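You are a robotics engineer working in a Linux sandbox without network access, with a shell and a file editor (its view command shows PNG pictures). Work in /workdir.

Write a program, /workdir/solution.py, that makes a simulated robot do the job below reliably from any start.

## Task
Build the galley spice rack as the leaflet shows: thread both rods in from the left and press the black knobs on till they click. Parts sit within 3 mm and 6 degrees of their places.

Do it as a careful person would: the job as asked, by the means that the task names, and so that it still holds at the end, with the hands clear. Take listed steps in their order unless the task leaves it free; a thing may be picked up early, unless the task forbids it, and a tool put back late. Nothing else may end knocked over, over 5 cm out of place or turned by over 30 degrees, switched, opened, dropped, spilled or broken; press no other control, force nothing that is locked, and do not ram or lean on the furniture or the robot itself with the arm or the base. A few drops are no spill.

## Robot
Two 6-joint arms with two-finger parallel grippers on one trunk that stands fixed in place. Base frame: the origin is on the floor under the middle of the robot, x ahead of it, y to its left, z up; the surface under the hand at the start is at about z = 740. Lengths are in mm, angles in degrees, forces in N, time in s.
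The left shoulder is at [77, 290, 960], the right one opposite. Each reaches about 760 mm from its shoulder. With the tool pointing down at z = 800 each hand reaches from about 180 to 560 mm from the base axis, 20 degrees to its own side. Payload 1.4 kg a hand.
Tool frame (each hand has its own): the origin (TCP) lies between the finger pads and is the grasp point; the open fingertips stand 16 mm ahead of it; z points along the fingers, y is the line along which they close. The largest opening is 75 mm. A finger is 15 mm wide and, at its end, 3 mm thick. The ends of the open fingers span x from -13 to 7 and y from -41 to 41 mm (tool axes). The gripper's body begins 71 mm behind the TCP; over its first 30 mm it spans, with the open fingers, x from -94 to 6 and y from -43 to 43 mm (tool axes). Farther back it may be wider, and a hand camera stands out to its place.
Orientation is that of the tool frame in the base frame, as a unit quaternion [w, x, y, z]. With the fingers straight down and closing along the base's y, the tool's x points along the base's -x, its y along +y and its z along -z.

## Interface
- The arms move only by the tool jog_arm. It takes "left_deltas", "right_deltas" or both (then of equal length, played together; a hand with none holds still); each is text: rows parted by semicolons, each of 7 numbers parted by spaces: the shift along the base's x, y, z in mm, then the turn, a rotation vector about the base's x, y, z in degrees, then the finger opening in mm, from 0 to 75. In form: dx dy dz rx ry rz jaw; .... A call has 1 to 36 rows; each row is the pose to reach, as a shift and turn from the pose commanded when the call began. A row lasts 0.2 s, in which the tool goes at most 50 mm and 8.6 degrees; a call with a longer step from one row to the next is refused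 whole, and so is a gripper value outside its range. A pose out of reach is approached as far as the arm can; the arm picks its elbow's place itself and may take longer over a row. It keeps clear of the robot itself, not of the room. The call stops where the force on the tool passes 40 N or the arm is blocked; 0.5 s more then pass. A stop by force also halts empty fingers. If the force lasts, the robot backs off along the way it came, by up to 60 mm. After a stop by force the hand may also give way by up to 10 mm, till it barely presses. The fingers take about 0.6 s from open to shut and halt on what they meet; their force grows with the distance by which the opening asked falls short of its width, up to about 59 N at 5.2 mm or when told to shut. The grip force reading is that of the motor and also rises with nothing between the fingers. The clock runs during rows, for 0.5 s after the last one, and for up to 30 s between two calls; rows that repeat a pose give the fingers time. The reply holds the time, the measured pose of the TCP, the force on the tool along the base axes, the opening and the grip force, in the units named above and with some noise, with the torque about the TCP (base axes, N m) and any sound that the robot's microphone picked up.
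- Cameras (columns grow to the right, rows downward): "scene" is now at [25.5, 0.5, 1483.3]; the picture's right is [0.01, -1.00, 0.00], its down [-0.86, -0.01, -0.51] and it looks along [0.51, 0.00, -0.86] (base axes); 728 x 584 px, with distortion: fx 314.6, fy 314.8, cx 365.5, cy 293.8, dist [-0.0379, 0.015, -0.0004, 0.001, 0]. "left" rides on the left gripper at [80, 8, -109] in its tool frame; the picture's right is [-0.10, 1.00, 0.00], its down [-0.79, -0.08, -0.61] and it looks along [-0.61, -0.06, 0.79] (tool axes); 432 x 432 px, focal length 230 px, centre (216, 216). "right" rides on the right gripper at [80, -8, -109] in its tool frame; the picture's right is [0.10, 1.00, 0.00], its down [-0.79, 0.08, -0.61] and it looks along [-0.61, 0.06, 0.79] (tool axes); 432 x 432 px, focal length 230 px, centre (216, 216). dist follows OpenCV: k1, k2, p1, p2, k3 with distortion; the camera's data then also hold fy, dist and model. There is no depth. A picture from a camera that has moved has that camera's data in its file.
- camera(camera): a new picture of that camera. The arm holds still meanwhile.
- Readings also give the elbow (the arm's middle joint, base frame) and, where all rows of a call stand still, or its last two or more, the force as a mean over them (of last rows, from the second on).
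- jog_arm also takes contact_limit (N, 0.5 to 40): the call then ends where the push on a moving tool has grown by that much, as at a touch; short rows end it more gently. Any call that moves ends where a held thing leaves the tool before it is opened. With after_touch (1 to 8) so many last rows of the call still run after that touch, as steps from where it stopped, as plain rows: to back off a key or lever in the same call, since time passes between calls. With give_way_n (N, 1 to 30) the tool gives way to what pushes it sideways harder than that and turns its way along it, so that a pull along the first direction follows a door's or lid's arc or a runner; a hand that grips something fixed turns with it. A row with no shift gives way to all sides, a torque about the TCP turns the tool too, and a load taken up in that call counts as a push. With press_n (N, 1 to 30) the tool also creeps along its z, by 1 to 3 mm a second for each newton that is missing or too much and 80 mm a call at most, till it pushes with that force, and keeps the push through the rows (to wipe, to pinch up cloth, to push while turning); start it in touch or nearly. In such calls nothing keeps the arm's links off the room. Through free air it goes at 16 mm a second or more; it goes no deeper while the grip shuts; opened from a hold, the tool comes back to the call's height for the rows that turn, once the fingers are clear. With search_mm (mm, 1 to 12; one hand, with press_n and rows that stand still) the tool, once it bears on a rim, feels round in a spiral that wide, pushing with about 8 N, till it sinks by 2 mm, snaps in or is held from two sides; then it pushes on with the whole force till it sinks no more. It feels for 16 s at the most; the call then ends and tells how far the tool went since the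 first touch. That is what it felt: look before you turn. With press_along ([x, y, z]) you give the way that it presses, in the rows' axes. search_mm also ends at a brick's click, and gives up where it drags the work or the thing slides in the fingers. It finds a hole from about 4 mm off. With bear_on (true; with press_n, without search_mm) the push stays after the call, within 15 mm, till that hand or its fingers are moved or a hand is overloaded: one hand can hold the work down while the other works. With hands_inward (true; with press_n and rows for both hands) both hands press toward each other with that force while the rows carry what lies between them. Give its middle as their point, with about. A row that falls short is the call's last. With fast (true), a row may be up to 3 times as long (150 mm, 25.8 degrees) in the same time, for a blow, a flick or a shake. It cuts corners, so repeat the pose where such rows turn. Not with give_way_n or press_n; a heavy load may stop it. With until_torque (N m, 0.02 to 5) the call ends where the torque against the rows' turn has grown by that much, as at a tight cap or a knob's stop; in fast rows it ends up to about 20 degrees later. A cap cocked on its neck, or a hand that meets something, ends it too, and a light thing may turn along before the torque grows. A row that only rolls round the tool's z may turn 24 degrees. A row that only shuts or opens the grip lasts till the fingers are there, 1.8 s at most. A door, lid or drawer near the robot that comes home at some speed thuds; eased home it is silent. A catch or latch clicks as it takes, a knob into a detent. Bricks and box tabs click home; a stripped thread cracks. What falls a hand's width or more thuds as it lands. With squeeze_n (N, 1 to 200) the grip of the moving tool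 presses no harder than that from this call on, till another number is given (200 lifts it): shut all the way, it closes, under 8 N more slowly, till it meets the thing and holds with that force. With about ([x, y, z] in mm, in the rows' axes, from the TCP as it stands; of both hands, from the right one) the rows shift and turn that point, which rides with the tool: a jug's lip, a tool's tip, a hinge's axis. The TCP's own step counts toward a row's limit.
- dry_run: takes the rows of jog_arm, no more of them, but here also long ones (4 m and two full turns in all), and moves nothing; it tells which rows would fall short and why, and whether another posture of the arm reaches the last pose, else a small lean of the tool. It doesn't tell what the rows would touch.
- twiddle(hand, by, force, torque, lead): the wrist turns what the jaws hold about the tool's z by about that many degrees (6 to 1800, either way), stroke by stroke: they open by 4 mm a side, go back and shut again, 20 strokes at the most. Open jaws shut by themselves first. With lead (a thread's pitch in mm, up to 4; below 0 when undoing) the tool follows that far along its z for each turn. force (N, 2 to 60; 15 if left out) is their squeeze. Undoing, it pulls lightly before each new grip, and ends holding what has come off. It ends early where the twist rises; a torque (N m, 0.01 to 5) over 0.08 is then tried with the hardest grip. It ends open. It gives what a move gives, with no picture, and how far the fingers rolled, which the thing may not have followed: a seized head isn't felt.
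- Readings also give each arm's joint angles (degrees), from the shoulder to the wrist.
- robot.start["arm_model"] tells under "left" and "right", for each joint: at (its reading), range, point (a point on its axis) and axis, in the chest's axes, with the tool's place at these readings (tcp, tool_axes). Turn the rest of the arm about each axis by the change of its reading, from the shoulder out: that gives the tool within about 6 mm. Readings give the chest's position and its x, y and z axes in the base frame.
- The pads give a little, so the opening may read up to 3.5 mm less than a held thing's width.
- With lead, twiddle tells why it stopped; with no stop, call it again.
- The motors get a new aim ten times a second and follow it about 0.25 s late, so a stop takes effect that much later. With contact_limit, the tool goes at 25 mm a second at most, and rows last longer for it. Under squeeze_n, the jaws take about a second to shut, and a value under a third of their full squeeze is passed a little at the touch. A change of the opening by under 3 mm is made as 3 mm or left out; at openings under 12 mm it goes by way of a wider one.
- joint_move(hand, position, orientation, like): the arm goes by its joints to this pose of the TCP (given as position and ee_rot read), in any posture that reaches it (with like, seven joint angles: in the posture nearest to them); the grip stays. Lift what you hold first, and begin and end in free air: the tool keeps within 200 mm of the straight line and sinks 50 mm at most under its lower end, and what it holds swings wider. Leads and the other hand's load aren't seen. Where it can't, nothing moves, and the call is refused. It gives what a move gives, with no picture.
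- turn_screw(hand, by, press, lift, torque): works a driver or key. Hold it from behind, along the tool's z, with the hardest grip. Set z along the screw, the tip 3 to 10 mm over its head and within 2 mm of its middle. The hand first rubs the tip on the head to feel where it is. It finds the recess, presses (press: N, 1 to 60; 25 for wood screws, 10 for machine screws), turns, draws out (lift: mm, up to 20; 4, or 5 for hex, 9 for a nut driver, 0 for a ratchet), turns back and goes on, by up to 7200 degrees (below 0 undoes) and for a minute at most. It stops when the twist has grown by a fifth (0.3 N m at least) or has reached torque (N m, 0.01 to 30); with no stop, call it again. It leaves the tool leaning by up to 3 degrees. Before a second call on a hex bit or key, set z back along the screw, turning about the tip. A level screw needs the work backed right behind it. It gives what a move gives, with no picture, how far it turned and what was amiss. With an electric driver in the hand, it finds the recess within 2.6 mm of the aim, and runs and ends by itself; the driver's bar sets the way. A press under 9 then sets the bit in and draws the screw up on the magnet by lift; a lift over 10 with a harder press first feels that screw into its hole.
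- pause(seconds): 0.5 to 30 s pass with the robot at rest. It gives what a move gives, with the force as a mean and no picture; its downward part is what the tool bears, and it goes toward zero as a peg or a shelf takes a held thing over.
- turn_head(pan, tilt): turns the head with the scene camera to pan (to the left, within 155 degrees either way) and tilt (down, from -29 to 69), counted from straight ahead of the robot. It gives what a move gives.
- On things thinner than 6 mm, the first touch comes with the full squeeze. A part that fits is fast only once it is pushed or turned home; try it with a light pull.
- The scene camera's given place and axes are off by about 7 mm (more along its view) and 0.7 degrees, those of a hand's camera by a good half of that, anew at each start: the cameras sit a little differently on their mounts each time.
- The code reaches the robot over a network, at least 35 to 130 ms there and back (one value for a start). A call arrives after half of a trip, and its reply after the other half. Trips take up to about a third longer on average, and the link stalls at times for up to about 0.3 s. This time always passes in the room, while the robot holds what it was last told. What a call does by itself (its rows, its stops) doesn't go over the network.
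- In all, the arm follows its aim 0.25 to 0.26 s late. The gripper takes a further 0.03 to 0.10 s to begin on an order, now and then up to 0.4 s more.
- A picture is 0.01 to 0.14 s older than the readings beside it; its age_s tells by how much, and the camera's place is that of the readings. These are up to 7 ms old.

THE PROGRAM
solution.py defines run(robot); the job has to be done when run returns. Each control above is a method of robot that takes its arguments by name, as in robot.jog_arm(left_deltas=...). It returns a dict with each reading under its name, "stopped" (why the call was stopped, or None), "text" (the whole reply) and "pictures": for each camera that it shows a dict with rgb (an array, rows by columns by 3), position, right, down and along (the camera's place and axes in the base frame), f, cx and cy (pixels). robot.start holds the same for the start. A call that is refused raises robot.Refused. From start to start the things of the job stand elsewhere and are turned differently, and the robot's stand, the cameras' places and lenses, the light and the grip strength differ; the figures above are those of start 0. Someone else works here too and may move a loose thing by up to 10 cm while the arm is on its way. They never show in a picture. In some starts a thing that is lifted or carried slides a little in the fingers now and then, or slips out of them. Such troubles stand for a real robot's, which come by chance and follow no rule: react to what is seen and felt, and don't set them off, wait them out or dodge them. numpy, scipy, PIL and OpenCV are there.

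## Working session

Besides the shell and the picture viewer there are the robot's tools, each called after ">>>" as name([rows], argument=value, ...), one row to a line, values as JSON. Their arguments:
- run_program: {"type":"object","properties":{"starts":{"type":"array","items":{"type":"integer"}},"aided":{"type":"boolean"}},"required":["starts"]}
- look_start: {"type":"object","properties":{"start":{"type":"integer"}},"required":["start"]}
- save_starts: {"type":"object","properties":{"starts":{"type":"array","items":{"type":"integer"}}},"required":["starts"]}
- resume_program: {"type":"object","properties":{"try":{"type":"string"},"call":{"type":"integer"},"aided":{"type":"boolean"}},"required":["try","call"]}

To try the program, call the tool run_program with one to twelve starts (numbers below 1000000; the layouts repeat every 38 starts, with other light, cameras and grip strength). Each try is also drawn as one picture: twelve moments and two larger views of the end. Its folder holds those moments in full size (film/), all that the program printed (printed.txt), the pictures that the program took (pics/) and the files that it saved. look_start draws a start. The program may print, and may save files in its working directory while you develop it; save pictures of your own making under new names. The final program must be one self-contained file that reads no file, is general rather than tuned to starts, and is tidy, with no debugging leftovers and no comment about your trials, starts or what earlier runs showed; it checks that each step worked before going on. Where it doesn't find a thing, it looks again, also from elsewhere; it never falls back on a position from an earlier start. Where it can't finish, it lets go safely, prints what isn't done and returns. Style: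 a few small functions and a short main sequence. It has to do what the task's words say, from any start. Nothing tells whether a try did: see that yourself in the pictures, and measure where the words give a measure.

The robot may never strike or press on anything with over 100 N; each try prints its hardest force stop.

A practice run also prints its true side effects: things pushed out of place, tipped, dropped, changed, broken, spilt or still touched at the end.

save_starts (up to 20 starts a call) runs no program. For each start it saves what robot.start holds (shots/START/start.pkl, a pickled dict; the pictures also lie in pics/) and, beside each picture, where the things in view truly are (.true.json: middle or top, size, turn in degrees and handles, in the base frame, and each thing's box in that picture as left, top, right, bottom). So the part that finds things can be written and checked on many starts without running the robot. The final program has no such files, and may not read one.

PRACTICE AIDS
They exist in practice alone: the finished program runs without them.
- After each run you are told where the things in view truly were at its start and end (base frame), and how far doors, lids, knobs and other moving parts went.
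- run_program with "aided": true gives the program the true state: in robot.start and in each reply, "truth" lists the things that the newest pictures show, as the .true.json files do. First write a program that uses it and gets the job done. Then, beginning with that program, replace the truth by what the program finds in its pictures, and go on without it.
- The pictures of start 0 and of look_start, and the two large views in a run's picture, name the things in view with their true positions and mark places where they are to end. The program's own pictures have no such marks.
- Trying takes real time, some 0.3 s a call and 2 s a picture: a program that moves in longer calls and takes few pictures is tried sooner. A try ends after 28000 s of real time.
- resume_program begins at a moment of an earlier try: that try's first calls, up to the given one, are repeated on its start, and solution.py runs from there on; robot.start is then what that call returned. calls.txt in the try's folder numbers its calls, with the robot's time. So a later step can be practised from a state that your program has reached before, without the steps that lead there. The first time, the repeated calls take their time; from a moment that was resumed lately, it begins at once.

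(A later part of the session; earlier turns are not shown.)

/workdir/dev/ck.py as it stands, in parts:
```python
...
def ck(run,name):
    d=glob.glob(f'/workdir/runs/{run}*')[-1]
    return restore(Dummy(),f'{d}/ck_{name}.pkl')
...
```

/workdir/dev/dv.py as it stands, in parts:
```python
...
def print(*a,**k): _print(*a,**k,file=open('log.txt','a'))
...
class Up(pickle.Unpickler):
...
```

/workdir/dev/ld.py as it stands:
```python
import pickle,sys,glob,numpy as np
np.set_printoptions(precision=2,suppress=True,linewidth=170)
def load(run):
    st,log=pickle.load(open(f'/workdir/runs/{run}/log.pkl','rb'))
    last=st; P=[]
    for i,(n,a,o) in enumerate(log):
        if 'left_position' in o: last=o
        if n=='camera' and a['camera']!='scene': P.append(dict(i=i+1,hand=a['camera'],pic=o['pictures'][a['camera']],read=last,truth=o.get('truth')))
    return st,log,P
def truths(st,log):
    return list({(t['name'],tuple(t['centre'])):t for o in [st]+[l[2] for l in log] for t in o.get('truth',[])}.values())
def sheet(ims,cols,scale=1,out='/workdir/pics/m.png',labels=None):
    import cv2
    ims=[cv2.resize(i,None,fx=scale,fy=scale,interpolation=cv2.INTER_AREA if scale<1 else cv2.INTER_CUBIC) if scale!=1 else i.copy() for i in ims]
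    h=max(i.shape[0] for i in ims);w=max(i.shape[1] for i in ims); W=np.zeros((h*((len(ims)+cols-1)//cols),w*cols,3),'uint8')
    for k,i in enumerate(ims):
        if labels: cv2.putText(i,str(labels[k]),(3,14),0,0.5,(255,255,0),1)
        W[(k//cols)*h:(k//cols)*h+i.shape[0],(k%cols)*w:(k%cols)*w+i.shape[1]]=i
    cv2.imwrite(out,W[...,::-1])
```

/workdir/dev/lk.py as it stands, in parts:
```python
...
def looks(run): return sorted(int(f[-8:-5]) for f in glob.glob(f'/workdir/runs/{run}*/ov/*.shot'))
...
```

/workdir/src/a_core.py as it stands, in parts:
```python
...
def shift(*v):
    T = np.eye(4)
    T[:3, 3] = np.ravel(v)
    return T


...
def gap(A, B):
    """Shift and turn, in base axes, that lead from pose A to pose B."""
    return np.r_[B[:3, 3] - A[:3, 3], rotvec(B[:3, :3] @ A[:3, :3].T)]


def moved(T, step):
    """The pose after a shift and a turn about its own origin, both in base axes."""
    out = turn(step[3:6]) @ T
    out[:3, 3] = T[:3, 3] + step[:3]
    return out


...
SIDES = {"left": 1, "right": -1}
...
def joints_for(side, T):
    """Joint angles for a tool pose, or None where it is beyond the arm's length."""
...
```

```bash
cd /workdir; cat src/k_take.py src/m_job.py; cat dev/full.py dev/dv.py dev/e19.py
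```

```text
# ---------------------------------------------------------------- taking parts up

def close_on(hand, part, grip):
    """Brings the open fingers round a part, from above if it lies on the bench, and shuts them."""
    offered = part is hand.other.load

    def before(up, back=0):
        T = part.pose @ grip.taken
        return shift(up * (-T[:3, 2] if offered else unit(EZ - T[:3, 1] * T[2, 1])) - back * T[:3, 2]) @ T
    hand.travel(before(35, 45 * (hand.leeway(before(35, 45)) > 2)), grip.jaw)
    if not offered:
        part.lead.loosen(NUDGED / 4, level_axes(part.lead.pose, part.lead.shape.middle))
    for up in (36, 18):
        if not hand.look().get(part) and not offered:
            raise Lost(part)
        hand.poise(before(up), within=(up / 12,) * 3)
    hand.poise(before(0), within=(1, 1, 1))
    arrived = np.linalg.norm(gap(hand.pose, before(0))[:3]) < 4
    if not (arrived and grip.width - 3.5 < hand.grip(0) < grip.width + 1.5):
        let_go(hand, grip.jaw)
        raise Lost(part)
    hand.hold(part, grip)


def take(shop, parts, home=None, fitters=()):
    """Lifts the handiest of these parts, if possible in a grip in which it can be brought home. Gives the hand."""
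    (score, hand, grip), part = max(((best_way(shop, part, home, fitters), part) for part in parts), key=lambda c: c[0][0])
    LOG.append(('say', 'take', part.name, hand.name, score, int(grip.fits), show(grip.pose)))
    if score < NO_WAY / 2:
        raise NoWay(f"no hand can take the {part.name}")
    holder = part.lead
    park(hand.other)
    close_on(hand, part, grip)
    if holder is not part:
        holder.loosen(NUDGED)
    hand.creep(max((shift(0, 0, up) @ hand.pose for up in (48, 40, 32)), key=lambda T: min(hand.leeway(T), 3)), 3)
    hand.look()
    return hand


def let_go(hand, jaw):
    """Opens the fingers and draws them back, as far as the arm can."""
    hand.load = None
    hand.grip(jaw)
    ways = [shift(up * EZ - back * hand.pose[:3, 2]) @ hand.pose for up, back in ((15, 40), (0, 40), (35, 10), (0, 20))]
    away = max(ways, key=lambda T: min(hand.leeway(T), 3))
    for _ in range(2):
        if np.linalg.norm(gap(hand.pose, away)[:3]) > 6:
            hand.creep(away, 4)


def set_down(hand, taken=()):
    """Lays the held part on a free spot of the bench, if possible where the right hand has it handy."""
    part, things = hand.load, hand.obstacles()
    G, others = inv(part.local), [thing for thing in [*things, *taken] if thing is not BENCH]

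    def laid(x, y, R):
        return shift(x, y, TABLE - carry(R, part.shape.corners)[:, 2].min()) @ R

    def merit(P):
        room = separation([(part.shape, P)], others, 90)
        handy = room / 2 - abs(P[1, 3] + 200) / 4 - abs(heading(P) - 80) / 10
        return NO_WAY * 2 if room < 15 else handy + ease(hand, [P @ G, shift(0, 0, 40) @ P @ G], hand.hold_grip.jaw, things, 8)
    if part.shape.stuff == "wood":
        lies = [G @ turn(lean, 0, 0) @ inv(G) for lean in (-50, 50)]
    else:
        lies = [max(TWINS[part.shape], key=lambda twin: -(twin @ G)[2, 2])]
    P = max((laid(x, y, turn(0, 0, yaw) @ lie) for x in range(330, 451, 40) for y in range(-340, 261, 40)
             for yaw in (-90, 0, 60, 80, 100, 180) for lie in lies), key=merit)
    hand.travel(shift(0, 0, 40) @ P @ G)
    hand.poise(shift(0, 0, 6) @ P @ G, within=(3, 3, 1.5))
    hand.creep(shift(0, 0, -1) @ P @ G)
    part.put(P, [3, 3, 0.1, 0.05, 0.05, 3], axes=level_axes(P, part.shape.middle))
    part.found = True
    let_go(hand, hand.hold_grip.jaw)


def regrip(giver, home):
    """Passes the held part to the other hand; a knob is put down to be taken anew."""
    part = giver.load
    if part.shape is KNOB:
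        return set_down(giver)
    T, grip = meeting(giver, home)
    if not grip:
        raise NoWay(f"the {part.name} can't be handed over")
    park(giver.other)
    giver.travel(T)
    part.loosen(SLIPPED, inv(part.local))
    close_on(giver.other, part, grip)
    let_go(giver, max(grip.jaw, giver.hold_grip.jaw))
    park(giver)


# ---------------------------------------------------------------- bringing a held part to its place

LEVEL = NONE = np.zeros(3)


class Fitting:
    """A held part, or else the gripper itself, and its home on the rack.
    Offsets, tilts and forces are those of one of its points, in the rack's axes."""

    def __init__(self, hand, rack, home, point):
        self.hand, self.part = hand, hand.load or hand.gripper
        self.rack, self.home, self.point = rack, home, np.array(point, float)

    @property
    def place(self):
        return self.rack.pose @ shift(carry(self.home, self.point))

    @property
    def tip(self):
        return carry(self.part.local, self.point)

    @property
    def offset(self):
        return carry(inv(self.place) @ self.part.pose, self.point)

    def tool(self, offset, tilt=(0, 0, 0)):
        return self.place @ shift(offset) @ turn(tilt) @ inv(self.place) @ self.rack.pose @ self.home @ inv(self.part.local)

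    def poise(self, offset, tilt=(0, 0, 0), within=(1, 1, 1)):
        self.hand.poise(self.tool(offset, tilt), self.tip, within, self.place)

    def line_up(self, offset, within):
        """Poises at an offset until the hand's own camera agrees."""
        for _ in range(4):
            self.poise(offset, within=within)
            self.rack.loosen([0.5, 0.5, 0, 0, 0, 0.2])
            self.hand.look()
            if np.linalg.norm((self.offset - offset) / within) < 1.4:
                return

    def push(self, *stages, step=1.5):
        """Each stage is an offset, a tilt and a force. Tells the offset that was reached."""
        self.hand.push(*[(self.tool(offset, tilt), self.place[:3, :3] @ force) for offset, tilt, force in stages],
                       point=self.tip, step=step)
        LOG.append(('say', 'at', self.offset.round(1), rotvec(inv(self.rack.pose @ self.home) @ self.part.pose).round(1)))
        return self.offset

    @contextlib.contextmanager
    def or_back(self, offset):
        """If anything goes wrong, draws straight back to an offset; the rack may have moved meanwhile."""
        try:
            yield
        except Trouble:
            if self.part.rides_on(self.hand):
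                self.push((np.where(offset, offset, self.offset), LEVEL, NONE), step=3)
            self.rack.loosen([3, 3, 0, 0, 0, 1.5])
            raise

    def make_room(self, offset):
        """Parks the other hand if it would be in the way at this offset."""
        if self.hand.apart(self.hand.angles(self.tool(offset)), 56) < 55:
            park(self.hand.other)

    def doubt(self, spread, weights):
        """How unsure the offset is, weighted along the rack's axes."""
        J = np.linalg.solve(twists(shift(self.place[:3, 3]) @ turn(rotvec(self.rack.pose))), twists(self.part.pose))
        return np.sqrt(np.diag(J @ spread @ J.T) @ weights)

    def left_after(self, eye, T, target, spread):
        """The spread that would be left after a look from a pose."""
        world, noise = eye.world, np.diag(FLOOR ** 2)
        with eye.imagined(T):
            for body in (self.part, target):
                seen = View(eye.picture, eye.camera.pose, body.pose, *world.scene([body]))
                A = np.linalg.solve(twists(self.part.pose), twists(body.pose))
                noise = noise + A @ np.linalg.inv(seen.across.T @ (seen.across * seen.weight[:, None]) + np.eye(6) * 1e-3) @ A.T
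        return spread - spread @ np.linalg.solve(spread + noise, spread)

    def watch(self, target, weights, enough):
        """The other hand's camera measures where the part is against its target, from as many places as it takes."""
        eye, world = self.hand.other, self.hand.world
        self.part.loosen(SLIPPED, inv(self.part.local))
        self.hand.look()
        for count in range(4):
            world.screens = self.hand.parts(self.hand.q)[1:4]
            spread = world.spread(target, self.part)
            LOG.append(('say', 'doubt', self.doubt(spread, weights)))
            if self.doubt(spread, weights) < enough:
                return
            try:
                seen = view(eye, carry(self.part.pose, self.point), (160, 290),
                            lambda T: -self.doubt(self.left_after(eye, T, target, spread), weights), 25, 0.6)
            except NoWay:
                return
            if not seen.get(target) and seen.get(target) is not None:
                raise Lost(target)
            if not seen.get(self.part):
                self.part.loosen(SLIPPED * 2, inv(self.part.local))
        if not seen.get(self.part):
            raise Lost(self.part)


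# ---------------------------------------------------------------- the job

def add(shop, parts, home, fitters, fit):
    for hand in shop.hands:
        if hand.load and hand.load not in parts:
            set_down(hand)
    place_base(shop)
    fit(shop, *fetch(shop, parts, home, fitters))


def hole(shop, slot, height):
    """The frame of an upright's hole, at the height where a rod rests in it, in the base's axes."""
    upright = min(shop.uprights, key=lambda upright: abs(upright.local[0, 3] - slot))
    return shift(0, *carry(upright.local, [0, -28, height - 0.7])[1:])


def steps(shop):
    """What is to be done, in the leaflet's order: a name, whether it is done, and how to do it."""
    def has(count):
        return lambda: len(shop.fitted) >= count
    yield "find the parts", lambda: shop.surveyed, lambda: survey(shop)
    for k, x in enumerate(SLOTS[::-1]):
        yield "set an upright", has(1 + k), lambda: add(shop, shop.uprights, shift(x, 0.7, 18), shop.hands, fit_upright)
    yield "slide in the back board", has(4), lambda: add(shop, [shop.board], shift(0, 28, 18), shop.hands, fit_board)
    for k, z in enumerate((28, 60)):
        yield "thread a rod", has(5 + k), lambda: add(shop, shop.rods, shift(4, 0, 0) @ hole(shop, -100, z), [shop.left], fit_rod)
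        yield ("push the rod home", lambda: shop.fitted[4 + k].local[0, 3] > 2,
               lambda: push_home(shop, shop.fitted[4 + k], shift(4, 0, 0) @ hole(shop, -100, z)))
    for k, z in enumerate((28, 60)):
        yield "press a knob on", has(7 + k), lambda: add(shop, shop.knobs, hole(shop, 100, z) @ standing(116, 0, 180, 0), [shop.right], fit_knob)


def recover(shop, troubles):
    """Takes stock after a mishap: gets the hands clear and looks for whatever is missing.
    If an arm finds no way again and again, the rack is to go to another site."""
    trouble = troubles[-1]
    for hand in shop.hands:
        if hand.force.any():
            hand.relax()
        hand.back_off()
    if shop.surveyed:
        if isinstance(trouble, Lost):
            find_again(shop, trouble.body)
        for body in shop.world.bodies:
            if not body.located:
                find_again(shop, body)
    if isinstance(trouble, NoWay):
        for hand in sorted(shop.hands, key=lambda hand: bool(hand.load)):
            with contextlib.suppress(NoWay):
                park(hand)
        if sum(isinstance(earlier, NoWay) for earlier in troubles) % 3 == 0:
            shop.bad_sites.append(shop.base.pose)
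            shop.site = None


def persist(shop, done, step):
    """Tries a step until it is done. Gives the last trouble if it never is."""
    troubles = []
    while len(troubles) < 14:
        try:
            if troubles:
                recover(shop, troubles)
            if not done():
                step()
            return require(done(), "the step did not work out")
        except (Trouble, shop.robot.Refused) as error:
            troubles.append(error)
            HOOK(shop, error)
    return troubles[-1]


def withdraw(shop):
    """Puts down what the hands still hold and takes them clear."""
    for hand in shop.hands:
        persist(shop, lambda: not hand.load, lambda: set_down(hand))
    for hand in shop.hands:
        persist(shop, lambda: parked(hand), lambda: park(hand))


def build(shop):
    todo = steps(shop)
    for name, done, step in todo:
        trouble = persist(shop, done, step)
        HOOK(shop, None)
        if trouble:
            print(f"Stopped: {trouble}. Not done:", ", ".join([name] + [later[0] for later in todo]))
            break
    withdraw(shop)


def run(robot):
    build(Workshop(robot))
def tr(shop):
    o=shop.left.robot.camera(camera='scene').get('truth')
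    if o: print('  T',[(t['name'][-4:],[int(v) for v in t['centre']]) for t in o if any(k in t['name'] for k in ('end knob','guard','base','rack ')) and t['centre'][0]<385])
STEP=[0,0]; SAID=[]; LAST=[99]
class Enough(Exception): pass
def HOOK(shop,t):
    k,n=STEP[0],shop.left.robot.n
    if t is None:
        if n!=shop.left.robot.n0: checkpoint(shop,str(k))
        STEP[:]=[k+1,0]
        if k>=LAST[0]: raise Enough
    else:
        flush(); print(f"!! {k} @{n}: {t}"); SAID.append(f"{k}@{n}:{str(t)[4:30]}" if STEP[1]<4 else '+'); checkpoint(shop,f'{k}x{STEP[1]}'); STEP[1]+=1
def play(shop,last=99):
    LAST[0]=last
    try: build(shop); SAID.append('END%d'%len(shop.fitted))
    except Enough: pass
    finally: _print('; '.join(SAID),shop.left.robot.n)


# ================================================================ development harness
import pickle, time, sys, os, traceback
np.set_printoptions(precision=2,suppress=True,linewidth=170)
class Rec:
    def __init__(s,r): s.r=r; s.start=r.start; s.log=[]; s.Refused=r.Refused; s.truth={}; s.n0=0
    def __getstate__(s): return {'n0':s.n0+len(s.log)}
    def __setstate__(s,d): s.__dict__.update(d)
    def __getattr__(s,n):
        f=getattr(s.r,n)
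        def g(**k):
            o=f(**k); s.log.append((n,k,o))
            if o.get('stopped'): print('   STOP',s.n,n,o['stopped'])
            for l in o['text'].split('\n'):
                if 'out of reach' in l or 'fall short' in l or 'leant' in l or 'sound' in l or 'hear' in l or 'click' in l or 'thud' in l: print('   SOUND',s.n,l[:150])
            return o
        return g
    @property
    def n(s): return s.n0+len(s.log)
    def save(s): open('n0','w').write(str(s.n0)); pickle.dump((s.start,s.log),open('log.pkl','wb'))
def overlay(rgb,pic,C,W,s=2):
    im=cv2.resize(rgb,None,fx=s,fy=s,interpolation=cv2.INTER_CUBIC)
    for b in W.known():
        v=View(pic,C,b.pose,*W.scene([b]))
        for p,ba,o in zip((v.uv+.5)*s-.5,v.bare,v.outline): cv2.circle(im,(int(round(p[0]*8)),int(round(p[1]*8))),5,(0,255,0) if ba else (0,255,255) if o else (255,0,255),-1,cv2.LINE_AA,3)
    return im
_look=Hand.look; LOUD=[1]
def look(s,*a,**k):
    flush(); os.makedirs('ov',exist_ok=True); Pk(open(f'ov/{s.robot.n+1:03d}.pkl','wb')).dump(s); o=_look(s,*a,**k); pickle.dump(s.robot.log[-1][2]['pictures'][s.name],open(f'ov/{s.robot.n:03d}.shot','wb'))
    LOG[:]=[l for l in LOG if LOUD[0]>1 or (LOUD[0] and l[0]!='gripper' and l[3]>(90 if l[2]>.5 else 25) or l[0] in LOUD[1:])]; LOG and (print(f'  look {s.robot.n} {s.name[0]}',end=' '), flush(True))
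    cv2.imwrite(f'ov/{s.robot.n:03d}.jpg',overlay(s.robot.log[-1][2]['pictures'][s.name]['rgb'],s.picture,s.camera.pose,s.world)[:700,:,::-1],[1,92])
    return o
Hand.look=look
def fmt(l):
    if l[0]=='search': return f'    search {l[1]}{l[2][:4]}'
    if l[0]=='poise': return f'[poise {l[1]} {l[2].round(1)}]'
    if l[0]=='say': return '['+' '.join(str(np.round(x,2)) if not isinstance(x,str) else x for x in l[1:])+']'
    return f'{l[0][:9]}{"*" if l[1]>1 else ""}:{l[2]:.2f}/{l[3]:.0f}/{np.linalg.norm(l[4][:3]):.1f}'
OUT=[]
_print=print
def print(*a,**k): _print(*a,**k,file=open('log.txt','a'))
def flush(force=False):
    LOG[:]=[l for l in LOG if LOUD[0]>1 or not (l[0]=='say' and l[1]=='push' or l[0]=='poise' and l[1]<8)]
    if LOG or force: print(' '.join(map(fmt,LOG)).replace('np.float64',''))
    del LOG[:]
SHAPES={k:v for k,v in globals().items() if isinstance(v,Shape)}
class Pk(pickle.Pickler):
    def persistent_id(s,o):
        if isinstance(o,Shape):
            for k,v in SHAPES.items():
                if v is o: return ('S',k)
        if isinstance(o,Grip): return ('G',tuple(o))
        if isinstance(o,Picture) or (isinstance(o,np.ndarray) and o.ndim==3 and o.dtype==np.uint8): return ('N',None)
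        if isinstance(o,type) and o.__name__ in ('Workshop','World','Hand','Body','Rec','Shape'): return ('S',o.__name__)
class Up(pickle.Unpickler):
    def persistent_load(s,p): return globals()[p[1]] if p[0]=='S' else Grip(*p[1]) if p[0]=='G' else None
def checkpoint(shop,name):
    flush(); print(f'== {name} at call {shop.left.robot.n} t={shop.left.reply["t"]} cpu={time.process_time():.0f}')
    for h in shop.hands: h.reply={k:v for k,v in h.reply.items() if k!='pictures'}
    Pk(open(f'ck_{name}.pkl','wb')).dump(shop)
def restore(robot,path):
    shop=Up(open(path,'rb')).load(); n0=shop.left.robot.n0; robot.n0=n0
    shop.world.screens=[]; shop.robot=robot
    if not hasattr(shop,'bad_sites'): shop.bad_sites=[]
    if not hasattr(shop,'balks'): shop.balks=[]
    for b,s in zip([*shop.uprights,shop.board,*shop.rods],[(0,shift(x,7,23)) for x in (-52,0,52)]+[(1,shift(0,0,6))]+[(2,shift(0,y,21)) for y in (-24,24)]): b.seat=(shop.holders[s[0]],s[1])
    for b in [shop.base,*shop.holders,*shop.knobs]: b.seat=(None,None)
    for h in shop.hands:
        h.robot=robot; h.picture=Picture({'f':230,'cx':216,'cy':216,'rgb':np.ones((432,432,3))},1)
        if not hasattr(h,'drift'): h.drift=np.zeros(6)
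        if not hasattr(h,'force'): h.force=np.zeros(3)
        if not hasattr(h,'doubt'): h.friction,h.sense,h.doubt=FRICTION,np.zeros(6),np.tile(np.eye(2)*.3**2,(6,1,1))
    if shop.surveyed: shop.world.fixtures[0]=BENCH
    return shop
def show(T): return np.r_[T[:3,3],rotvec(T)]
def truth(shop,name):
    o=shop.left.robot.camera(camera='scene'); return [(t['centre'],t['yaw'],t['tilt']) for t in o.get('truth',[]) if name in t['name']]
def run(robot):
    robot=Rec(robot)
    try: main(robot)
    except Exception: flush(); print(traceback.format_exc()); _print(traceback.format_exc()[-600:])
    finally: flush(); robot.save()

def main(robot):
    LOUD[:]=[0]; shop=Workshop(robot); play(shop); tr(shop)
```

```bash
cd /workdir; cat dev/ov.py dev/jj.py dev/lk.py dev/ck.py; grep -n "" runs/076_start24/log.txt | sed -n '1,200p' | cut -c1-260 | grep -n -A12 "== 4 "
```

```text
import sys,glob; sys.path.insert(0,'/workdir/dev')
from ld import *
import cv2
run=sorted(glob.glob(f'/workdir/runs/{sys.argv[1]}*'))[-1]; sc=float(sys.argv[2]); I=sys.argv[3:]
ims=[]
for i in I:
    raw=i.endswith('r'); n=int(i.rstrip('r'))
    if raw:
        st,log=pickle.load(open(run+'/log.pkl','rb')); n0=int(open(run+'/n0').read()) if glob.glob(run+'/n0') else 0
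        ims.append(cv2.resize(list(log[n-1-n0][2]['pictures'].values())[0]['rgb'],None,fx=2,fy=2,interpolation=cv2.INTER_CUBIC)[:620])
    else: ims.append(cv2.imread(f'{run}/ov/{n:03d}.jpg')[:620,:,::-1])
sheet(ims,2 if sc>.7 else 3,sc,labels=I)
# joint-level view of calls: jj.py RUN hand a b
exec(open('/workdir/dev/ck.py').read())
run,name,a,b=sys.argv[1],sys.argv[2],int(sys.argv[3]),int(sys.argv[4]); side=SIDES[name]
d=glob.glob(f'/workdir/runs/{run}*')[-1]; st,log=pickle.load(open(d+'/log.pkl','rb'))
def rd(o):
    w,*v=o[name+'_ee_rot']; T=shift(o[name+'_position']); T[:3,:3]=Rotation.from_quat([*v,w]).as_matrix(); return T
nom=rd(st); lastq=None
for i,(n,k,o) in enumerate(log,1):
    if n=='jog_arm':
        if name+'_deltas' in k:
            rows=k[name+'_deltas'].split(';'); nom=moved(nom,np.array(rows[-1].split(),float))
            if o['stopped']: nom=rd(o)
            q=joints_for(side,rd(o)); c=joints_for(side,nom)
            if a<=i<=b: print(i,len(rows),'q',q.round(1),'cmd-q',None if c is None else (c-q).round(1),'dq',(q-lastq).round(1),rd(o)[:3,3].round(0))
            lastq=q
# offline access to saved looks: h,pic=saved(run,idx)
import sys,pickle,glob,time
exec(''.join(open(f).read() for f in sorted(glob.glob('/workdir/src/[a-y]_*.py')))+open('/workdir/dev/dv.py').read())
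print=_print
def saved(run,i):
    d=glob.glob(f'/workdir/runs/{run}*')[-1] if '/' not in run else run
    h=Up(open(f'{d}/ov/{i:03d}.pkl','rb')).load(); h.shot=pickle.load(open(f'{d}/ov/{i:03d}.shot','rb'))
    h.picture=Picture(h.shot,h.tint); h.world.screens=h.other.parts(h.other.q)[1:4]; return h
def looks(run): return sorted(int(f[-8:-5]) for f in glob.glob(f'/workdir/runs/{run}*/ov/*.shot'))
def body(h,name,k=0): return [b for b in h.world.bodies if b.name==name][k]
def zoom(h,b,T=None,s=4,half=110):
    T=b.pose if T is None else T; v=View(h.picture,h.camera.pose,T,*h.world.scene([b])); c=np.clip(np.median(v.uv,0).astype(int),half,432-half)-half
    im=cv2.resize(h.shot['rgb'][c[1]:c[1]+2*half,c[0]:c[0]+2*half],None,fx=s,fy=s,interpolation=cv2.INTER_CUBIC)
    uv=v.uv+v.normal*(v.outline*OUTLINE_BIAS[v.stuff])[:,None]
    miss,worth=h.picture.find_edges(v.stuff,uv,v.normal,v.outline,v.bare,1); f=worth*np.exp(-.5*(miss/.7)**2)
    for p,g,w in zip((v.uv-c+.5)*s-.5,f,worth): cv2.circle(im,(int(p[0]*8),int(p[1]*8)),9,(0,255,0) if g>.6 else (0,128,255) if w<.5 else (255,0,0),-1,cv2.LINE_AA,3)
    return im
def sheet(ims): cv2.imwrite('/workdir/pics/m.png',np.hstack(ims)[...,::-1])
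# offline: load a checkpoint with a dummy robot
exec(open('/workdir/dev/lk.py').read())
class Dummy:
    n=0; n0=0
    def dry_run(s,**k): return {'text':'ok'}
def ck(run,name):
    d=glob.glob(f'/workdir/runs/{run}*')[-1]
    return restore(Dummy(),f'{d}/ck_{name}.pkl')
def calls(run):
    d=glob.glob(f'/workdir/runs/{run}*')[-1]; n0=int(open(d+'/n0').read())
    return {n0+i+1:c for i,c in enumerate(pickle.load(open(d+'/log.pkl','rb'))[1])}
37:37:== 4 at call 329 t=694.8 cpu=71
38-38:[slide 4 4 left [ 99.91  -5.17 100.03] [292.31   4.14 739.96  -0.01   0.02 -97.96] [320.   0. 742.   0.   0. -90.]]
39-39:[take rod left 22.03 1 [-96.    -4.9    4.9   15.54 140.    57.99]]
40-40:[poise 9 [-6.5  7.3 -3.8]]
41-41:[poise 9 [-4.   9.5 -3.1]] [poise 9 [ -7.7  13.9 -14.8]]
42-42:!! 5 @364: the rod is not where it was
43-43:== 5x0 at call 364 t=791.4 cpu=86
44-44:[take rod left 22.33 1 [-96.    -4.9    4.9   15.54 140.    57.99]]
45-45:[poise 9 [ 2.4 -1.2  5. ]]
46-46:!! 5 @389: the rod is not where it was
47-47:== 5x1 at call 389 t=854.8 cpu=93
48-48:[take rod left 22.58 1 [-96.    -6.     3.46  20.46 132.27  76.37]]
49-49:[doubt 9.27]
```

```bash
cd /workdir; cat src/b_shapes.py
```

```text
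# ---------------------------------------------------------------- shapes of the parts

ALONG_X = frame(EY, EZ, EX, [0, 0, 0])
ALONG_Y = frame(EX, EZ, -EY, [0, 0, 0])
SLOTS = (-100, 0, 100)


def oblong(u0, u1, v0, v1):
    return [(u0, v0), (u1, v0), (u1, v1), (u0, v1)]


def ring(radius, u=0.0, v=0.0, n=24):
    a = (np.arange(n) + 0.5) * 2 * np.pi / n
    return np.c_[u + radius * np.cos(a), v + radius * np.sin(a)]


def raised(outline, level, T=np.eye(4)):
    return carry(T, np.c_[outline, np.full(len(outline), level)])


def spanned(corners):
    """Points on the lines between the corners of a block."""
    return np.vstack([np.linspace(a, b, 6)[1:-1] for a, b in itertools.combinations(corners, 2)])


class Shape:
    """Sample points on a thing's edges, and convex blocks that fill it."""

    def __init__(self, stuff, spacing=3.0):
        self.stuff, self.spacing = stuff, spacing
        self.rows, self.blocks = [], []

    def edge(self, a, b, face1, face2, smooth=False):
        length = np.linalg.norm(b - a)
        n = max(1, int(round(length / self.spacing)))
        for k in range(n):
            self.rows.append([*(a + (b - a) * (k + 0.5) / n), *unit(b - a), *face1, *face2, length / n, smooth])

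    def loft(self, low, high, axis, ends, sides):
        """The edges of a solid between two outlines (anticlockwise; clockwise for a hole)."""
        faces = unit(np.cross(np.roll(low, -1, 0) - low, high - low))
        for k, face in enumerate(faces):
            after = (k + 1) % len(faces)
            if ends[0]:
                self.edge(low[k], low[after], -axis, face)
            if ends[1]:
                self.edge(high[k], high[after], axis, face)
            if sides:
                self.edge(low[k], high[k], faces[k - 1], face, sides == "smooth")
        return self

    def prism(self, outline, lo, hi, T=np.eye(4), ends=(1, 1), sides="sharp", pieces=None):
        for piece in [outline] if pieces is None else pieces:
            self.block(np.r_[raised(piece, lo, T), raised(piece, hi, T)])
        return self.loft(raised(outline, lo, T), raised(outline, hi, T), T[:3, 2], ends, sides)

    def hole(self, outline, lo, hi, T=np.eye(4), ends=(1, 1)):
        return self.prism(outline[::-1], lo, hi, T, ends, sides=None, pieces=[])

    def block(self, corners):
        hull = ConvexHull(corners)
        self.blocks.append((np.unique(hull.equations.round(5), axis=0), hull.points[hull.vertices]))
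        return self

    def box(self, *ranges):
        return self.block(list(itertools.product(*ranges)))

    def done(self):
        rows = np.array(self.rows).reshape(-1, 14)
        self.points, self.tangents, self.face1, self.face2 = (rows[:, k:k + 3] for k in (0, 3, 6, 9))
        self.lengths, self.smooth = rows[:, 12], rows[:, 13] > 0
        self.corners = np.vstack([corners for _, corners in self.blocks])
        self.low, self.high = self.corners.min(0), self.corners.max(0)
        self.middle = (self.low + self.high) / 2
        self.probes = np.vstack([self.corners, self.points[::3]] + [spanned(c) for _, c in self.blocks if not self.rows])
        return self


def base_shape():
    """x along it, y toward its back, origin under its middle."""
    shape = Shape("wood").prism(oblong(-118, 118, -44, 44), 0, 18)
    for x in SLOTS:
        shape.hole(oblong(x - 4.5, x + 4.5, -26, 14), 0, 18, ends=(0, 1))
    return shape.done()


def upright_shape():
    """Axes as the base's, origin at the height of its shoulders."""
    front = [(24.2, 82), (23, 85), (-29, 85), (-41, 73)]
    back = [(41, 0), (41, 85), (33, 85), (31.8, 82)]
    outline = [(-41, 0), (-26, 0), (-26, -16), (14, -16), (14, 0), *back, (31.8, 45), (24.2, 45), *front]
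    pieces = [[(-41, 0), (24.2, 0), *front], oblong(0, 41, 0, 45), [(31.8, 0), *back], oblong(-26, 14, -16, 5)]
    shape = Shape("wood").prism(outline, -4.5, 4.5, ALONG_X, pieces=pieces)
    for z in (28, 60):
        shape.hole(ring(5.5, -28, z, 16), -4.5, 4.5, ALONG_X)
    return shape.done()


def board_shape():
    notch = [(-7.1, 0), (-5.1, 4), (-5.1, 45), (5.1, 45), (5.1, 4), (7.1, 0)]
    outline = [(-118, 0), *[(x + u, v) for x in SLOTS for u, v in notch], (118, 0), (118, 85), (-118, 85)]
    tabs = [(-118, -105.1), (-94.9, -5.1), (5.1, 94.9), (105.1, 118)]
    pieces = [oblong(-118, 118, 45, 85)] + [oblong(a, b, 0, 85) for a, b in tabs]
    return Shape("wood").prism(outline, -3.5, 3.5, ALONG_Y, pieces=pieces).done()


def rod_shape():
    """x from the head to the tip, origin in its middle."""
    shape = Shape("steel").prism(ring(9), -113.5, -108.5, ALONG_X, sides="smooth")
    shape.prism(ring(4.8), -108.5, 102, ALONG_X, ends=(0, 1), sides="smooth")
    shape.prism(ring(2.8), 102, 111, ALONG_X, ends=(0, 0), sides="smooth")
    return shape.prism(ring(1.5, n=12), 111, 113.5, ALONG_X, ends=(0, 1), sides=None).done()


def knob_shape():
    """x out of its bore, origin in its middle."""
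    shape = Shape("black", 2.0).prism(ring(10.1, n=8), -10, 10, ALONG_X)
    return shape.hole(ring(3.2, n=12), -10, 10, ALONG_X, ends=(0, 1)).done()


def grooved(shape, half, height, grooves, floor, lo, hi):
    """Adds a bar along x with grooves (from y, to y) in its top."""
    top = [p for a, b in grooves[::-1] for p in ((b, height), (b, floor), (a, floor), (a, height))]
    walls = np.reshape([-half, *np.ravel(grooves), half], (-1, 2))
    pieces = [oblong(-half, half, 0, floor)] + [oblong(a, b, 0, height) for a, b in walls]
    return shape.prism([(-half, 0), (half, 0), (half, height), *top, (-half, height)], lo, hi, ALONG_X, pieces=pieces)


def rest_shape():
    shape = Shape("wood").prism(oblong(-15, 15, 0, 6), -65, 65, ALONG_X, ends=(0, 0))
    for x in (-70, 70):
        grooved(shape, 40, 22, [(-30, -18), (18, 30)], 16, x - 5, x + 5)
    return shape.done()


FINGER = [(-64, -60, 28), (-50, -48, 23.8), (-11, -25.8, 7.6), (16, -6.8, 2.8)]


@functools.lru_cache(None)
def gripper_shape(opening):
    """In tool axes. FINGER lists sections of a finger: z, x of its back edge, thickness."""
    shape = Shape("black", 2.0)
    for side in (-1, 1):
        cuts = [raised(oblong(x, 6.8, *sorted([side * opening / 2, side * (opening / 2 + t)])), z) for z, x, t in FINGER]
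        for low, high in zip(cuts, cuts[1:]):
            shape.block(np.r_[low, high])
        shape.loft(cuts[2], cuts[3], EZ, (0, 1), "sharp")
    half = max(48, opening / 2 + 30)
    return shape.box((-94, 9), (-half, half), (-101, -62)).box((-80, 5), (-38, 38), (-200, -101)).done()


BASE, UPRIGHT, BOARD, ROD, KNOB = base_shape(), upright_shape(), board_shape(), rod_shape(), knob_shape()
UPRIGHT_HOLDER = Shape("wood").prism(oblong(-75, 75, -30, 30), 0, 23).done()
BOARD_HOLDER = grooved(Shape("wood"), 25, 24, [(-4.5, 4.5)], 6, -80, 80).done()
ROD_REST = rest_shape()
CAMERA = Shape("black").box((-25, 25), (-25, 60), (-32, 4)).done()
WRIST = Shape("black").box((-35, 105), (-38, 38), (-38, 45)).box((38, 110), (-35, 35), (0, 102)).done()
FOREARM = Shape("black").box((0, 250), (-38, 38), (10, 95)).done()
```

```bash
cd /workdir; python3 dev/jj.py 076_start24 left 350 392; ls runs/076_start24/ov | grep jpg | tr '\n' ' '; echo; python3 dev/ov.py 076_start24 0.55 354 358 361 379 382 385
```

```text
350 16 q [-54.3  60.5 -56.9  83.2   1.3 -52. ] cmd-q [ 0.1  2.1 -2.4  1.3  0.6  0.1] dq [ -0.1   1.6 -14.4  10.8   0.    0.2] [ 317. -112.  893.]
353 26 q [-37.   50.8  -3.8  -9.7  -5.6  69.6] cmd-q [ 0.3 -2.   0.5 -0.8 -0.6  0.7] dq [ 17.3  -9.7  53.1 -92.9  -6.9 121.6] [570. -54. 829.]
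355 10 q [-37.4  61.2 -17.9  -6.4  -5.8  69.3] cmd-q [-0.4  1.9 -1.8  1.1  0.9 -0.6] dq [ -0.4  10.4 -14.1   3.3  -0.2  -0.3] [596. -79. 805.]
356 13 q [-37.3  61.5 -18.3  -6.4  -6.2  69.3] cmd-q [-0.2  1.7 -1.3  1.2  0.7  0.1] dq [ 0.   0.3 -0.4 -0.1 -0.3 -0. ] [597. -81. 804.]
358 11 q [-37.1  65.4 -23.6  -4.8  -6.5  69.4] cmd-q [ 0.1  1.7 -0.9  0.6  0.6  0.4] dq [ 0.3  4.  -5.3  1.7 -0.4  0.1] [606. -85. 792.]
359 14 q [-37.1  65.4 -22.8  -5.8  -6.6  69.3] cmd-q [ 0.1  1.8 -1.7  1.6  0.6  0.5] dq [-0.  -0.1  0.8 -1.  -0.1 -0. ] [606. -85. 790.]
360 11 q [-36.5  69.1 -28.7  -4.7  -6.9  70.3] cmd-q [ 0.2  2.5 -1.9  2.1  0.4 -0. ] dq [ 0.6  3.7 -5.9  1.1 -0.3  0.9] [621. -88. 786.]
361 14 q [-36.4  69.2 -29.5  -4.3  -7.3  70.3] cmd-q [ 0.2  2.4 -1.   1.7  0.8 -0. ] dq [ 0.   0.1 -0.8  0.4 -0.4  0. ] [622. -90. 790.]
362 3 q [-36.4  69.2 -29.6  -4.2  -7.3  70.3] cmd-q [ 0.2  2.4 -1.   1.7  0.8 -0. ] dq [ 0.  0. -0.  0. -0.  0.] [622. -90. 790.]
363 18 q [-35.4  58.3 -18.6  -3.4 -10.   71.1] cmd-q [ 0.5 -2.1  0.5 -0.9 -0.8  0.8] dq [  1.  -11.   11.    0.9  -2.7   0.9] [605. -73. 832.]
364 7 q [-35.6  58.2 -18.3  -3.6 -10.4  71. ] cmd-q [ 0.1 -2.   0.2 -0.7  0.5 -0.4] dq [-0.2 -0.   0.3 -0.2 -0.4 -0.1] [603. -75. 831.]
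366 31 q [ 15.7 -12.2  15.6  73.7  -2.4  17.5] cmd-q [ 0.1 -0.4  0.9  0.6  0.7 -1. ] dq [ 51.3 -70.4  33.9  77.3   8.  -53.6] [ 275.  367. 1020.]
376 33 q [-35.   52.   -6.4  -9.   -9.   73.3] cmd-q [-0.2  1.3 -1.2 -1.1 -0.7  0.6] dq [-50.7  64.2 -22.  -82.6  -6.6  55.8] [586. -50. 833.]
378 10 q [-35.9  62.9 -18.7  -6.8  -9.   72.7] cmd-q [-0.5  1.8 -1.9  1.6  0.8 -0.5] dq [ -0.8  10.9 -12.2   2.1   0.1  -0.5] [603. -74. 793.]
379 11 q [-36.   62.5 -18.9  -6.3  -8.8  72.8] cmd-q [-0.3  1.6 -1.3  1.   0.7  0.1] dq [-0.1 -0.4 -0.2  0.6  0.1  0.1] [603. -75. 797.]
381 7 q [-35.7  66.7 -24.5  -4.9  -8.8  73.4] cmd-q [ 0.3  1.5 -0.9  0.7  0.8  0.6] dq [ 0.3  4.2 -5.6  1.3  0.1  0.5] [615. -78. 786.]
382 7 q [-35.2  70.7 -30.2  -3.9  -9.2  73.6] cmd-q [ 0.5  2.  -1.4  1.3 -0.3  0.6] dq [ 0.5  4.  -5.7  1.  -0.4  0.3] [628. -82. 778.]
383 10 q [-35.2  70.3 -29.4  -4.3  -9.2  73.6] cmd-q [ 0.2  2.8 -2.4  2.1  0.2 -0. ] dq [ 0.  -0.4  0.8 -0.4 -0.   0. ] [626. -81. 778.]
384 10 q [-35.2  71.  -30.8  -3.8  -9.   73.5] cmd-q [ 0.2  2.6 -1.9  2.2  0.1  0.1] dq [-0.   0.7 -1.3  0.5  0.2 -0.1] [629. -82. 778.]
385 11 q [-35.1  71.  -30.8  -3.7  -9.1  73.6] cmd-q [ 0.1  2.7 -1.7  2.4  0.2  0. ] dq [ 0.1  0.  -0.1  0.1 -0.1  0.1] [630. -81. 778.]
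386 11 q [-35.1  71.4 -30.6  -2.7  -9.   73.5] cmd-q [ 0.1  2.5 -1.7  1.6  0.   0.1] dq [-0.1  0.4  0.2  1.   0.1 -0.1] [625. -78. 769.]
387 11 q [-35.1  71.3 -30.2  -3.2  -9.   73.6] cmd-q [ 0.1  2.3 -2.   1.5  0.   0. ] dq [ 0.  -0.1  0.4 -0.6 -0.   0.1] [625. -78. 769.]
388 3 q [-35.1  71.3 -30.4  -2.9  -9.1  73.6] cmd-q [ 0.1  2.3 -1.8  1.3  0.1  0. ] dq [ 0.   0.  -0.2  0.3 -0.1 -0. ] [625. -78. 769.]
389 17 q [-34.2  59.5 -15.5  -5.2  -9.2  73.9] cmd-q [ 0.5 -2.1  0.8 -1.3 -0.8  0.8] dq [  0.9 -11.8  14.9  -2.3  -0.2   0.3] [605. -53. 804.]
391 31 q [ 17.5 -11.5  17.1  73.3  -1.6  18.6] cmd-q [-0.1 -0.3  0.7  0.8  1.  -1. ] dq [ 51.7 -71.   32.6  78.5   7.7 -55.3] [ 269.  376. 1010.]
007.jpg 010.jpg 013.jpg 016.jpg 020.jpg 024.jpg 028.jpg 032.jpg 035.jpg 038.jpg 041.jpg 045.jpg 048.jpg 053.jpg 056.jpg 059.jpg 062.jpg 066.jpg 069.jpg 072.jpg 075.jpg 078.jpg 083.jpg 087.jpg 100.jpg 105.jpg 108.jpg 116.jpg 119.jpg 123.jpg 132.jpg 137.jpg 139.jpg 145.jpg 148.jpg 151.jpg 162.jpg 167.jpg 170.jpg 175.jpg 178.jpg 181.jpg 191.jpg 197.jpg 199.jpg 207.jpg 210.jpg 213.jpg 216.jpg 250.jpg 254.jpg 308.jpg 311.jpg 329.jpg 334.jpg 338.jpg 351.jpg 354.jpg 357.jpg 369.jpg 372.jpg 377.jpg 380.jpg 394.jpg 398.jpg 403.jpg 406.jpg 411.jpg 415.jpg 418.jpg 421.jpg 425.jpg 432.jpg 437.jpg 439.jpg 441.jpg 445.jpg 447.jpg 453.jpg 458.jpg 465.jpg 468.jpg 477.jpg 483.jpg 486.jpg 498.jpg 502.jpg 505.jpg 508.jpg 511.jpg 516.jpg 519.jpg 521.jpg 524.jpg 532.jpg 534.jpg 541.jpg 546.jpg 552.jpg 556.jpg 564.jpg 568.jpg 571.jpg 579.jpg 581.jpg 582.jpg 589.jpg 597.jpg 599.jpg 606.jpg 609.jpg 613.jpg 616.jpg 625.jpg 631.jpg 633.jpg 634.jpg 644.jpg [ WARN:0@0.017] global loadsave.cpp:275 findDecoder imread_('/workdir/runs/076_start24/ov/358.jpg'): can't open/read file: check file path/integrity
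Traceback (most recent call last):
  File "/workdir/dev/ov.py", line 11, in <module>
    else: ims.append(cv2.imread(f'{run}/ov/{n:03d}.jpg')[:620,:,::-1])
                     ~~~~~~~~~~~~~~~~~~~~~~~~~~~~~~~~~~~^^^^^^^^^^^^^
TypeError: 'NoneType' object is not subscriptable
```

```bash
cd /workdir
cat > dev/am.py <<'E'
# aim against the plain sum of rows: am.py RUN hand a b
exec(open('/workdir/dev/ck.py').read())
run,name,a,b=sys.argv[1],sys.argv[2],int(sys.argv[3]),int(sys.argv[4]); side=SIDES[name]
d=glob.glob(f'/workdir/runs/{run}*')[-1]; st,log=pickle.load(open(d+'/log.pkl','rb')); L=set(looks(run))
def rd(o):
    w,*v=o[name+'_ee_rot']; T=shift(o[name+'_position']); T[:3,:3]=Rotation.from_quat([*v,w]).as_matrix(); return T
nom=rd(st)
for i,(n,k,o) in enumerate(log,1):
    if n=='jog_arm' and name+'_deltas' in k:
        nom=moved(nom,np.array(k[name+'_deltas'].split(';')[-1].split(),float))
        if o['stopped']: nom=rd(o); print(i,'stopped')
        if 'short by' in o['text']: print(i,'short')
    if i in L and a<=i<=b:
        h=Up(open(f'{d}/ov/{i:03d}.pkl','rb')).load(); h=h if h.name==name else None
        if h: print(i,'aim-nom',gap(nom,h.aim).round(1),'q',h.q.round(0),'nomq-q',(joints_for(side,nom)-h.q).round(1) if joints_for(side,nom) is not None else None,'fr',h.friction.round(1))
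E
python3 dev/am.py 076_start24 left 0 420
```

```text
53 aim-nom [ 0.1 -0.5  1.3 -0.2 -0.1 -0. ] q [-47.  -7.  39.  15.  10.  30.] nomq-q [-0.1  0.4  1.2 -1.2  0.8  0.9] fr [0.2 0.1 1.1 1.  0.9 0.8]
56 aim-nom [ 0.3 -0.7  2.8  0.2 -0.3  0. ] q [-14.  38. -15.  59. -31. -60.] nomq-q [ 0.5  1.1 -0.9  0.8 -1.4 -0.7] fr [0.3 0.1 1.  1.  0.9 0.8]
59 aim-nom [-0.1 -0.4  1.8 -0.1  0.  -0.3] q [ -5.  28.  -4.  66. -46.  99.] nomq-q [ 0.3 -1.9  1.1  0.4 -1.2  0.3] fr [0.3 0.1 1.  1.1 1.  0.8]
62 aim-nom [-0.7 -1.1  2.  -0.1  0.2 -0.2] q [-57.  41. -39.  77.  21.  71.] nomq-q [-0.1  0.7  0.1  0.2  1.3 -0.7] fr [0.2 0.1 1.  1.  1.  0.7]
66 aim-nom [-0.5 -1.6  3.5 -0.1 -0.4 -0.1] q [-38.  -4.  40.  19.   7. -99.] nomq-q [ 0.5 -1.2  1.  -1.2 -1.  -0.7] fr [0.2 0.1 1.  1.  0.9 0.7]
69 aim-nom [-0.6 -1.3  2.4  0.3 -0.2 -0. ] q [  16.   -1.   14.   79.  -26. -105.] nomq-q [ 0.5  0.8 -1.1  0.8 -1.2 -0.4] fr [0.2 0.1 1.  1.  0.9 0.7]
72 aim-nom [-0.  -0.   1.6 -0.  -0.1  0. ] q [  6.  -6.  40.  26. -18. -37.] nomq-q [-0.6 -1.3  1.1 -1.3  1.   0.6] fr [0.3 0.1 1.  1.  1.  0.7]
75 aim-nom [-0.2  0.7  3.4 -0.1 -0.1  0.1] q [-23.  34. -31.  69.   4.  82.] nomq-q [-0.5  1.1 -0.8  0.5  0.9  0.9] fr [0.3 0.2 1.1 1.  0.9 0.7]
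78 aim-nom [-0.2 -0.4  1.9 -0.   0.   0. ] q [-15.  32. -10.  41.   2. -54.] nomq-q [ 0.5 -1.9  0.8 -0.8 -0.8 -0.7] fr [0.3 0.2 1.  0.9 0.9 0.7]
105 aim-nom [-0.1 -1.2  3.5 -0.4 -0.6 -0.1] q [-21.  32. -11.  59.  -2.  19.] nomq-q [-0.2  1.5 -1.9 -0.2 -0.5  0.7] fr [0.3 0.2 1.  0.9 0.9 0.7]
108 aim-nom [-0.1 -1.1  1.1 -0.1 -0.  -0.2] q [-21.  36.  -7.  51.  -1.  18.] nomq-q [-0.1  1.3 -1.2  0.9 -0.  -0. ] fr [0.4 0.1 1.1 1.  0.9 0.7]
116 aim-nom [ 0.  -1.2  1.8 -0.1 -0.1 -0.2] q [-21.  36.  -9.  54.  -1.  18.] nomq-q [ 0.1 -2.1 -1.   0.6  0.1 -0. ] fr [0.4 0.1 1.1 1.  0.9 0.7]
119 aim-nom [-0.6 -0.7 -0.   0.3 -0.5 -0.3] q [-52.  46. -23.  58.   1. -50.] nomq-q [ 0.1  1.3  0.2 -0.5  0.1 -0.8] fr [0.3 0.1 1.  0.9 0.9 0.7]
137 aim-nom [-0.2  0.9  0.4 -0.1 -0.2  0.4] q [-14.  37. -20.  64.  -2.  25.] nomq-q [ 0.2 -1.8  1.  -1.2 -0.8  1.1] fr [0.3 0.2 1.2 1.  0.9 0.7]
139 aim-nom [ 0.2  1.2 -1.3 -0.   0.2  0.5] q [-15.  41. -15.  55.  -2.  25.] nomq-q [-0.6  0.9  1.1 -1.1  0.9  0.1] fr [0.4 0.1 1.2 1.1 0.9 0.7]
145 aim-nom [ 0.7  1.1  1.3 -0.1  0.1  0.4] q [-15.  40. -16.  57.  -2.  25.] nomq-q [-0.3 -1.9 -1.4  0.9  0.1  0.1] fr [0.4 0.1 1.2 1.  0.9 0.7]
148 aim-nom [-0.3 -0.2  0.   0.2 -0.1  0. ] q [-49.  43. -16.  64.   9. -46.] nomq-q [ 0.   0.6  1.2 -1.   0.5 -0.6] fr [0.3 0.1 1.2 1.  0.8 0.7]
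167 aim-nom [ 0.9  0.9  2.7 -0.1 -0.3  0.2] q [ -8.  43. -31.  68.  -3.  31.] nomq-q [ 0.1  1.2 -0.8  0.6 -0.9  0.7] fr [0.3 0.1 1.2 1.  0.9 0.7]
170 aim-nom [ 0.5  0.6  1.  -0.2 -0.2  0.3] q [ -9.  46. -24.  59.  -3.  30.] nomq-q [-0.2  1.5 -1.3  1.   0.1  0.1] fr [0.3 0.1 1.1 1.  0.9 0.7]
175 aim-nom [ 0.3  0.7  0.7 -0.2 -0.2  0.3] q [ -9.  46. -27.  62.  -3.  30.] nomq-q [-0.1 -2.6 -0.7  0.5  0.1  0.2] fr [0.3 0.1 1.1 1.  0.9 0.7]
178 aim-nom [-0.7  0.8 -0.8  0.1  0.   0. ] q [-43.  20.  22.  42.  16. -40.] nomq-q [-0.3  0.8  0.4 -0.7  0.9 -0.8] fr [0.3 0.1 1.1 1.  0.9 0.7]
197 aim-nom [-0.1  1.4 -0.2 -0.1  0.3 -0.2] q [-14.  47. -28.  47.  -8.  76.] nomq-q [-0.   0.6  1.2 -1.4 -0.5  0.3] fr [0.3 0.1 1.  0.9 0.9 0.7]
199 aim-nom [-0.5  1.3 -0.1 -0.2  0.3  0.2] q [-15.  54. -30.  43.  -8.  75.] nomq-q [-0.5  1.4 -1.1 -1.2 -0.6 -0.4] fr [0.3 0.1 1.  0.9 0.9 0.6]
207 aim-nom [ 0.3  1.2 -0.5 -0.1  0.1 -0.1] q [-15.  57. -40.  50.  -8.  75.] nomq-q [-0.2 -2.4 -1.7  0.6  0.3 -0.2] fr [0.3 0.1 1.  1.  0.9 0.5]
210 aim-nom [-0.4 -2.3  2.9 -1.   0.1  0.2] q [-39.  17.   4.  55. -11.  50.] nomq-q [-0.3  2.5  1.8 -1.   0.1  0.1] fr [0.3 0.1 1.2 1.  0.9 0.5]
250 aim-nom [ 3.9  2.7 -2.5  0.5 -0.8  1. ] q [-28.   3.  23.  40. -36.  56.] nomq-q [-0.4 -1.4  0.9 -0.5 -1.3  0.4] fr [0.2 0.2 1.2 1.2 1.1 0.6]
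308 aim-nom [-0.7  4.5 -2.5  0.8  0.5  0.6] q [-26.   1.  27.  36. -43.  58.] nomq-q [-0.3 -1.1  0.5 -1.5 -1.8  0.6] fr [0.3 0.3 0.9 0.9 1.2 0.6]
334 aim-nom [-1.4  1.6 -0.8  0.   0.2 -0.2] q [-58.  50. -34.  73.   1. -47.] nomq-q [-0.2  1.3  0.1 -0.6  1.  -0.9] fr [0.3 0.3 1.  0.8 1.2 0.7]
338 aim-nom [-0.9  0.4 -0.4 -0.2  0.1  0.5] q [-58.  50. -30.  69.   1. -48.] nomq-q [-0.1  2.  -2.   1.3  0.6  0.4] fr [0.3 0.3 1.  0.8 0.5 0.6]
351 aim-nom [-6.4  6.6 -4.2  1.3  1.7  0.3] q [-54.  60. -57.  83.   1. -52.] nomq-q [ 0.1  2.1 -2.4  1.3  0.6  0.1] fr [0.3 0.3 1.  0.8 0.5 0.6]
354 aim-nom [-6.4  6.6 -4.2  0.4 -1.   1.8] q [-37.  51.  -4. -10.  -6.  70.] nomq-q [ 0.3 -2.   0.5 -0.8 -0.6  0.7] fr [0.3 0.3 1.  0.8 0.5 0.6]
357 aim-nom [-6.4  6.6 -4.2  0.5 -1.1  1.8] q [-37.  61. -18.  -6.  -6.  69.] nomq-q [-0.2  1.7 -1.3  1.2  0.7  0.1] fr [0.3 0.3 1.  0.8 0.5 0.6]
377 aim-nom [-1.2  0.2  6.4 -0.1 -0.6  0.1] q [-35.  52.  -6.  -9.  -9.  73.] nomq-q [-0.2  1.3 -1.2 -1.1 -0.7  0.6] fr [0.3 0.1 0.9 1.  0.5 0.6]
380 aim-nom [-0.4  0.9  0.1 -0.1  0.1 -0. ] q [-36.  63. -19.  -6.  -9.  73.] nomq-q [-0.3  1.6 -1.3  1.   0.7  0.1] fr [0.4 0.  0.8 1.  0.6 0.6]
403 aim-nom [-1.1 -1.6  7.6 -0.4 -0.2 -0.6] q [-34.  56.   5. -36. -11.  82.] nomq-q [-0.1  1.6 -1.1 -1.6 -0.4  0.5] fr [ 0.3 -0.2  0.7  1.1  0.7  0.6]
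406 aim-nom [-0.3  0.7  2.1 -0.2 -0.  -0.2] q [-35.  66. -10. -31. -10.  81.] nomq-q [-0.3  1.6 -1.4  1.3 -0.2  0.1] fr [ 0.3 -0.2  0.7  1.1  0.5  0.6]
411 aim-nom [ 0.2  1.3  2.8  0.2 -0.1  0.3] q [-34.  68. -21. -21. -11.  82.] nomq-q [-0.  -2.3  0.3  0.6 -0.3  0. ] fr [ 0.3 -0.2  0.7  1.1  0.6  0.6]
415 aim-nom [-0.5  1.7  0.9  0.3 -0.  -0.3] q [ 13.  37.  23.  66. -20. 103.] nomq-q [ 0.1  0.9  0.  -0.5 -1.4  0.3] fr [ 0.3 -0.2  0.6  0.9  0.6  0.6]
```

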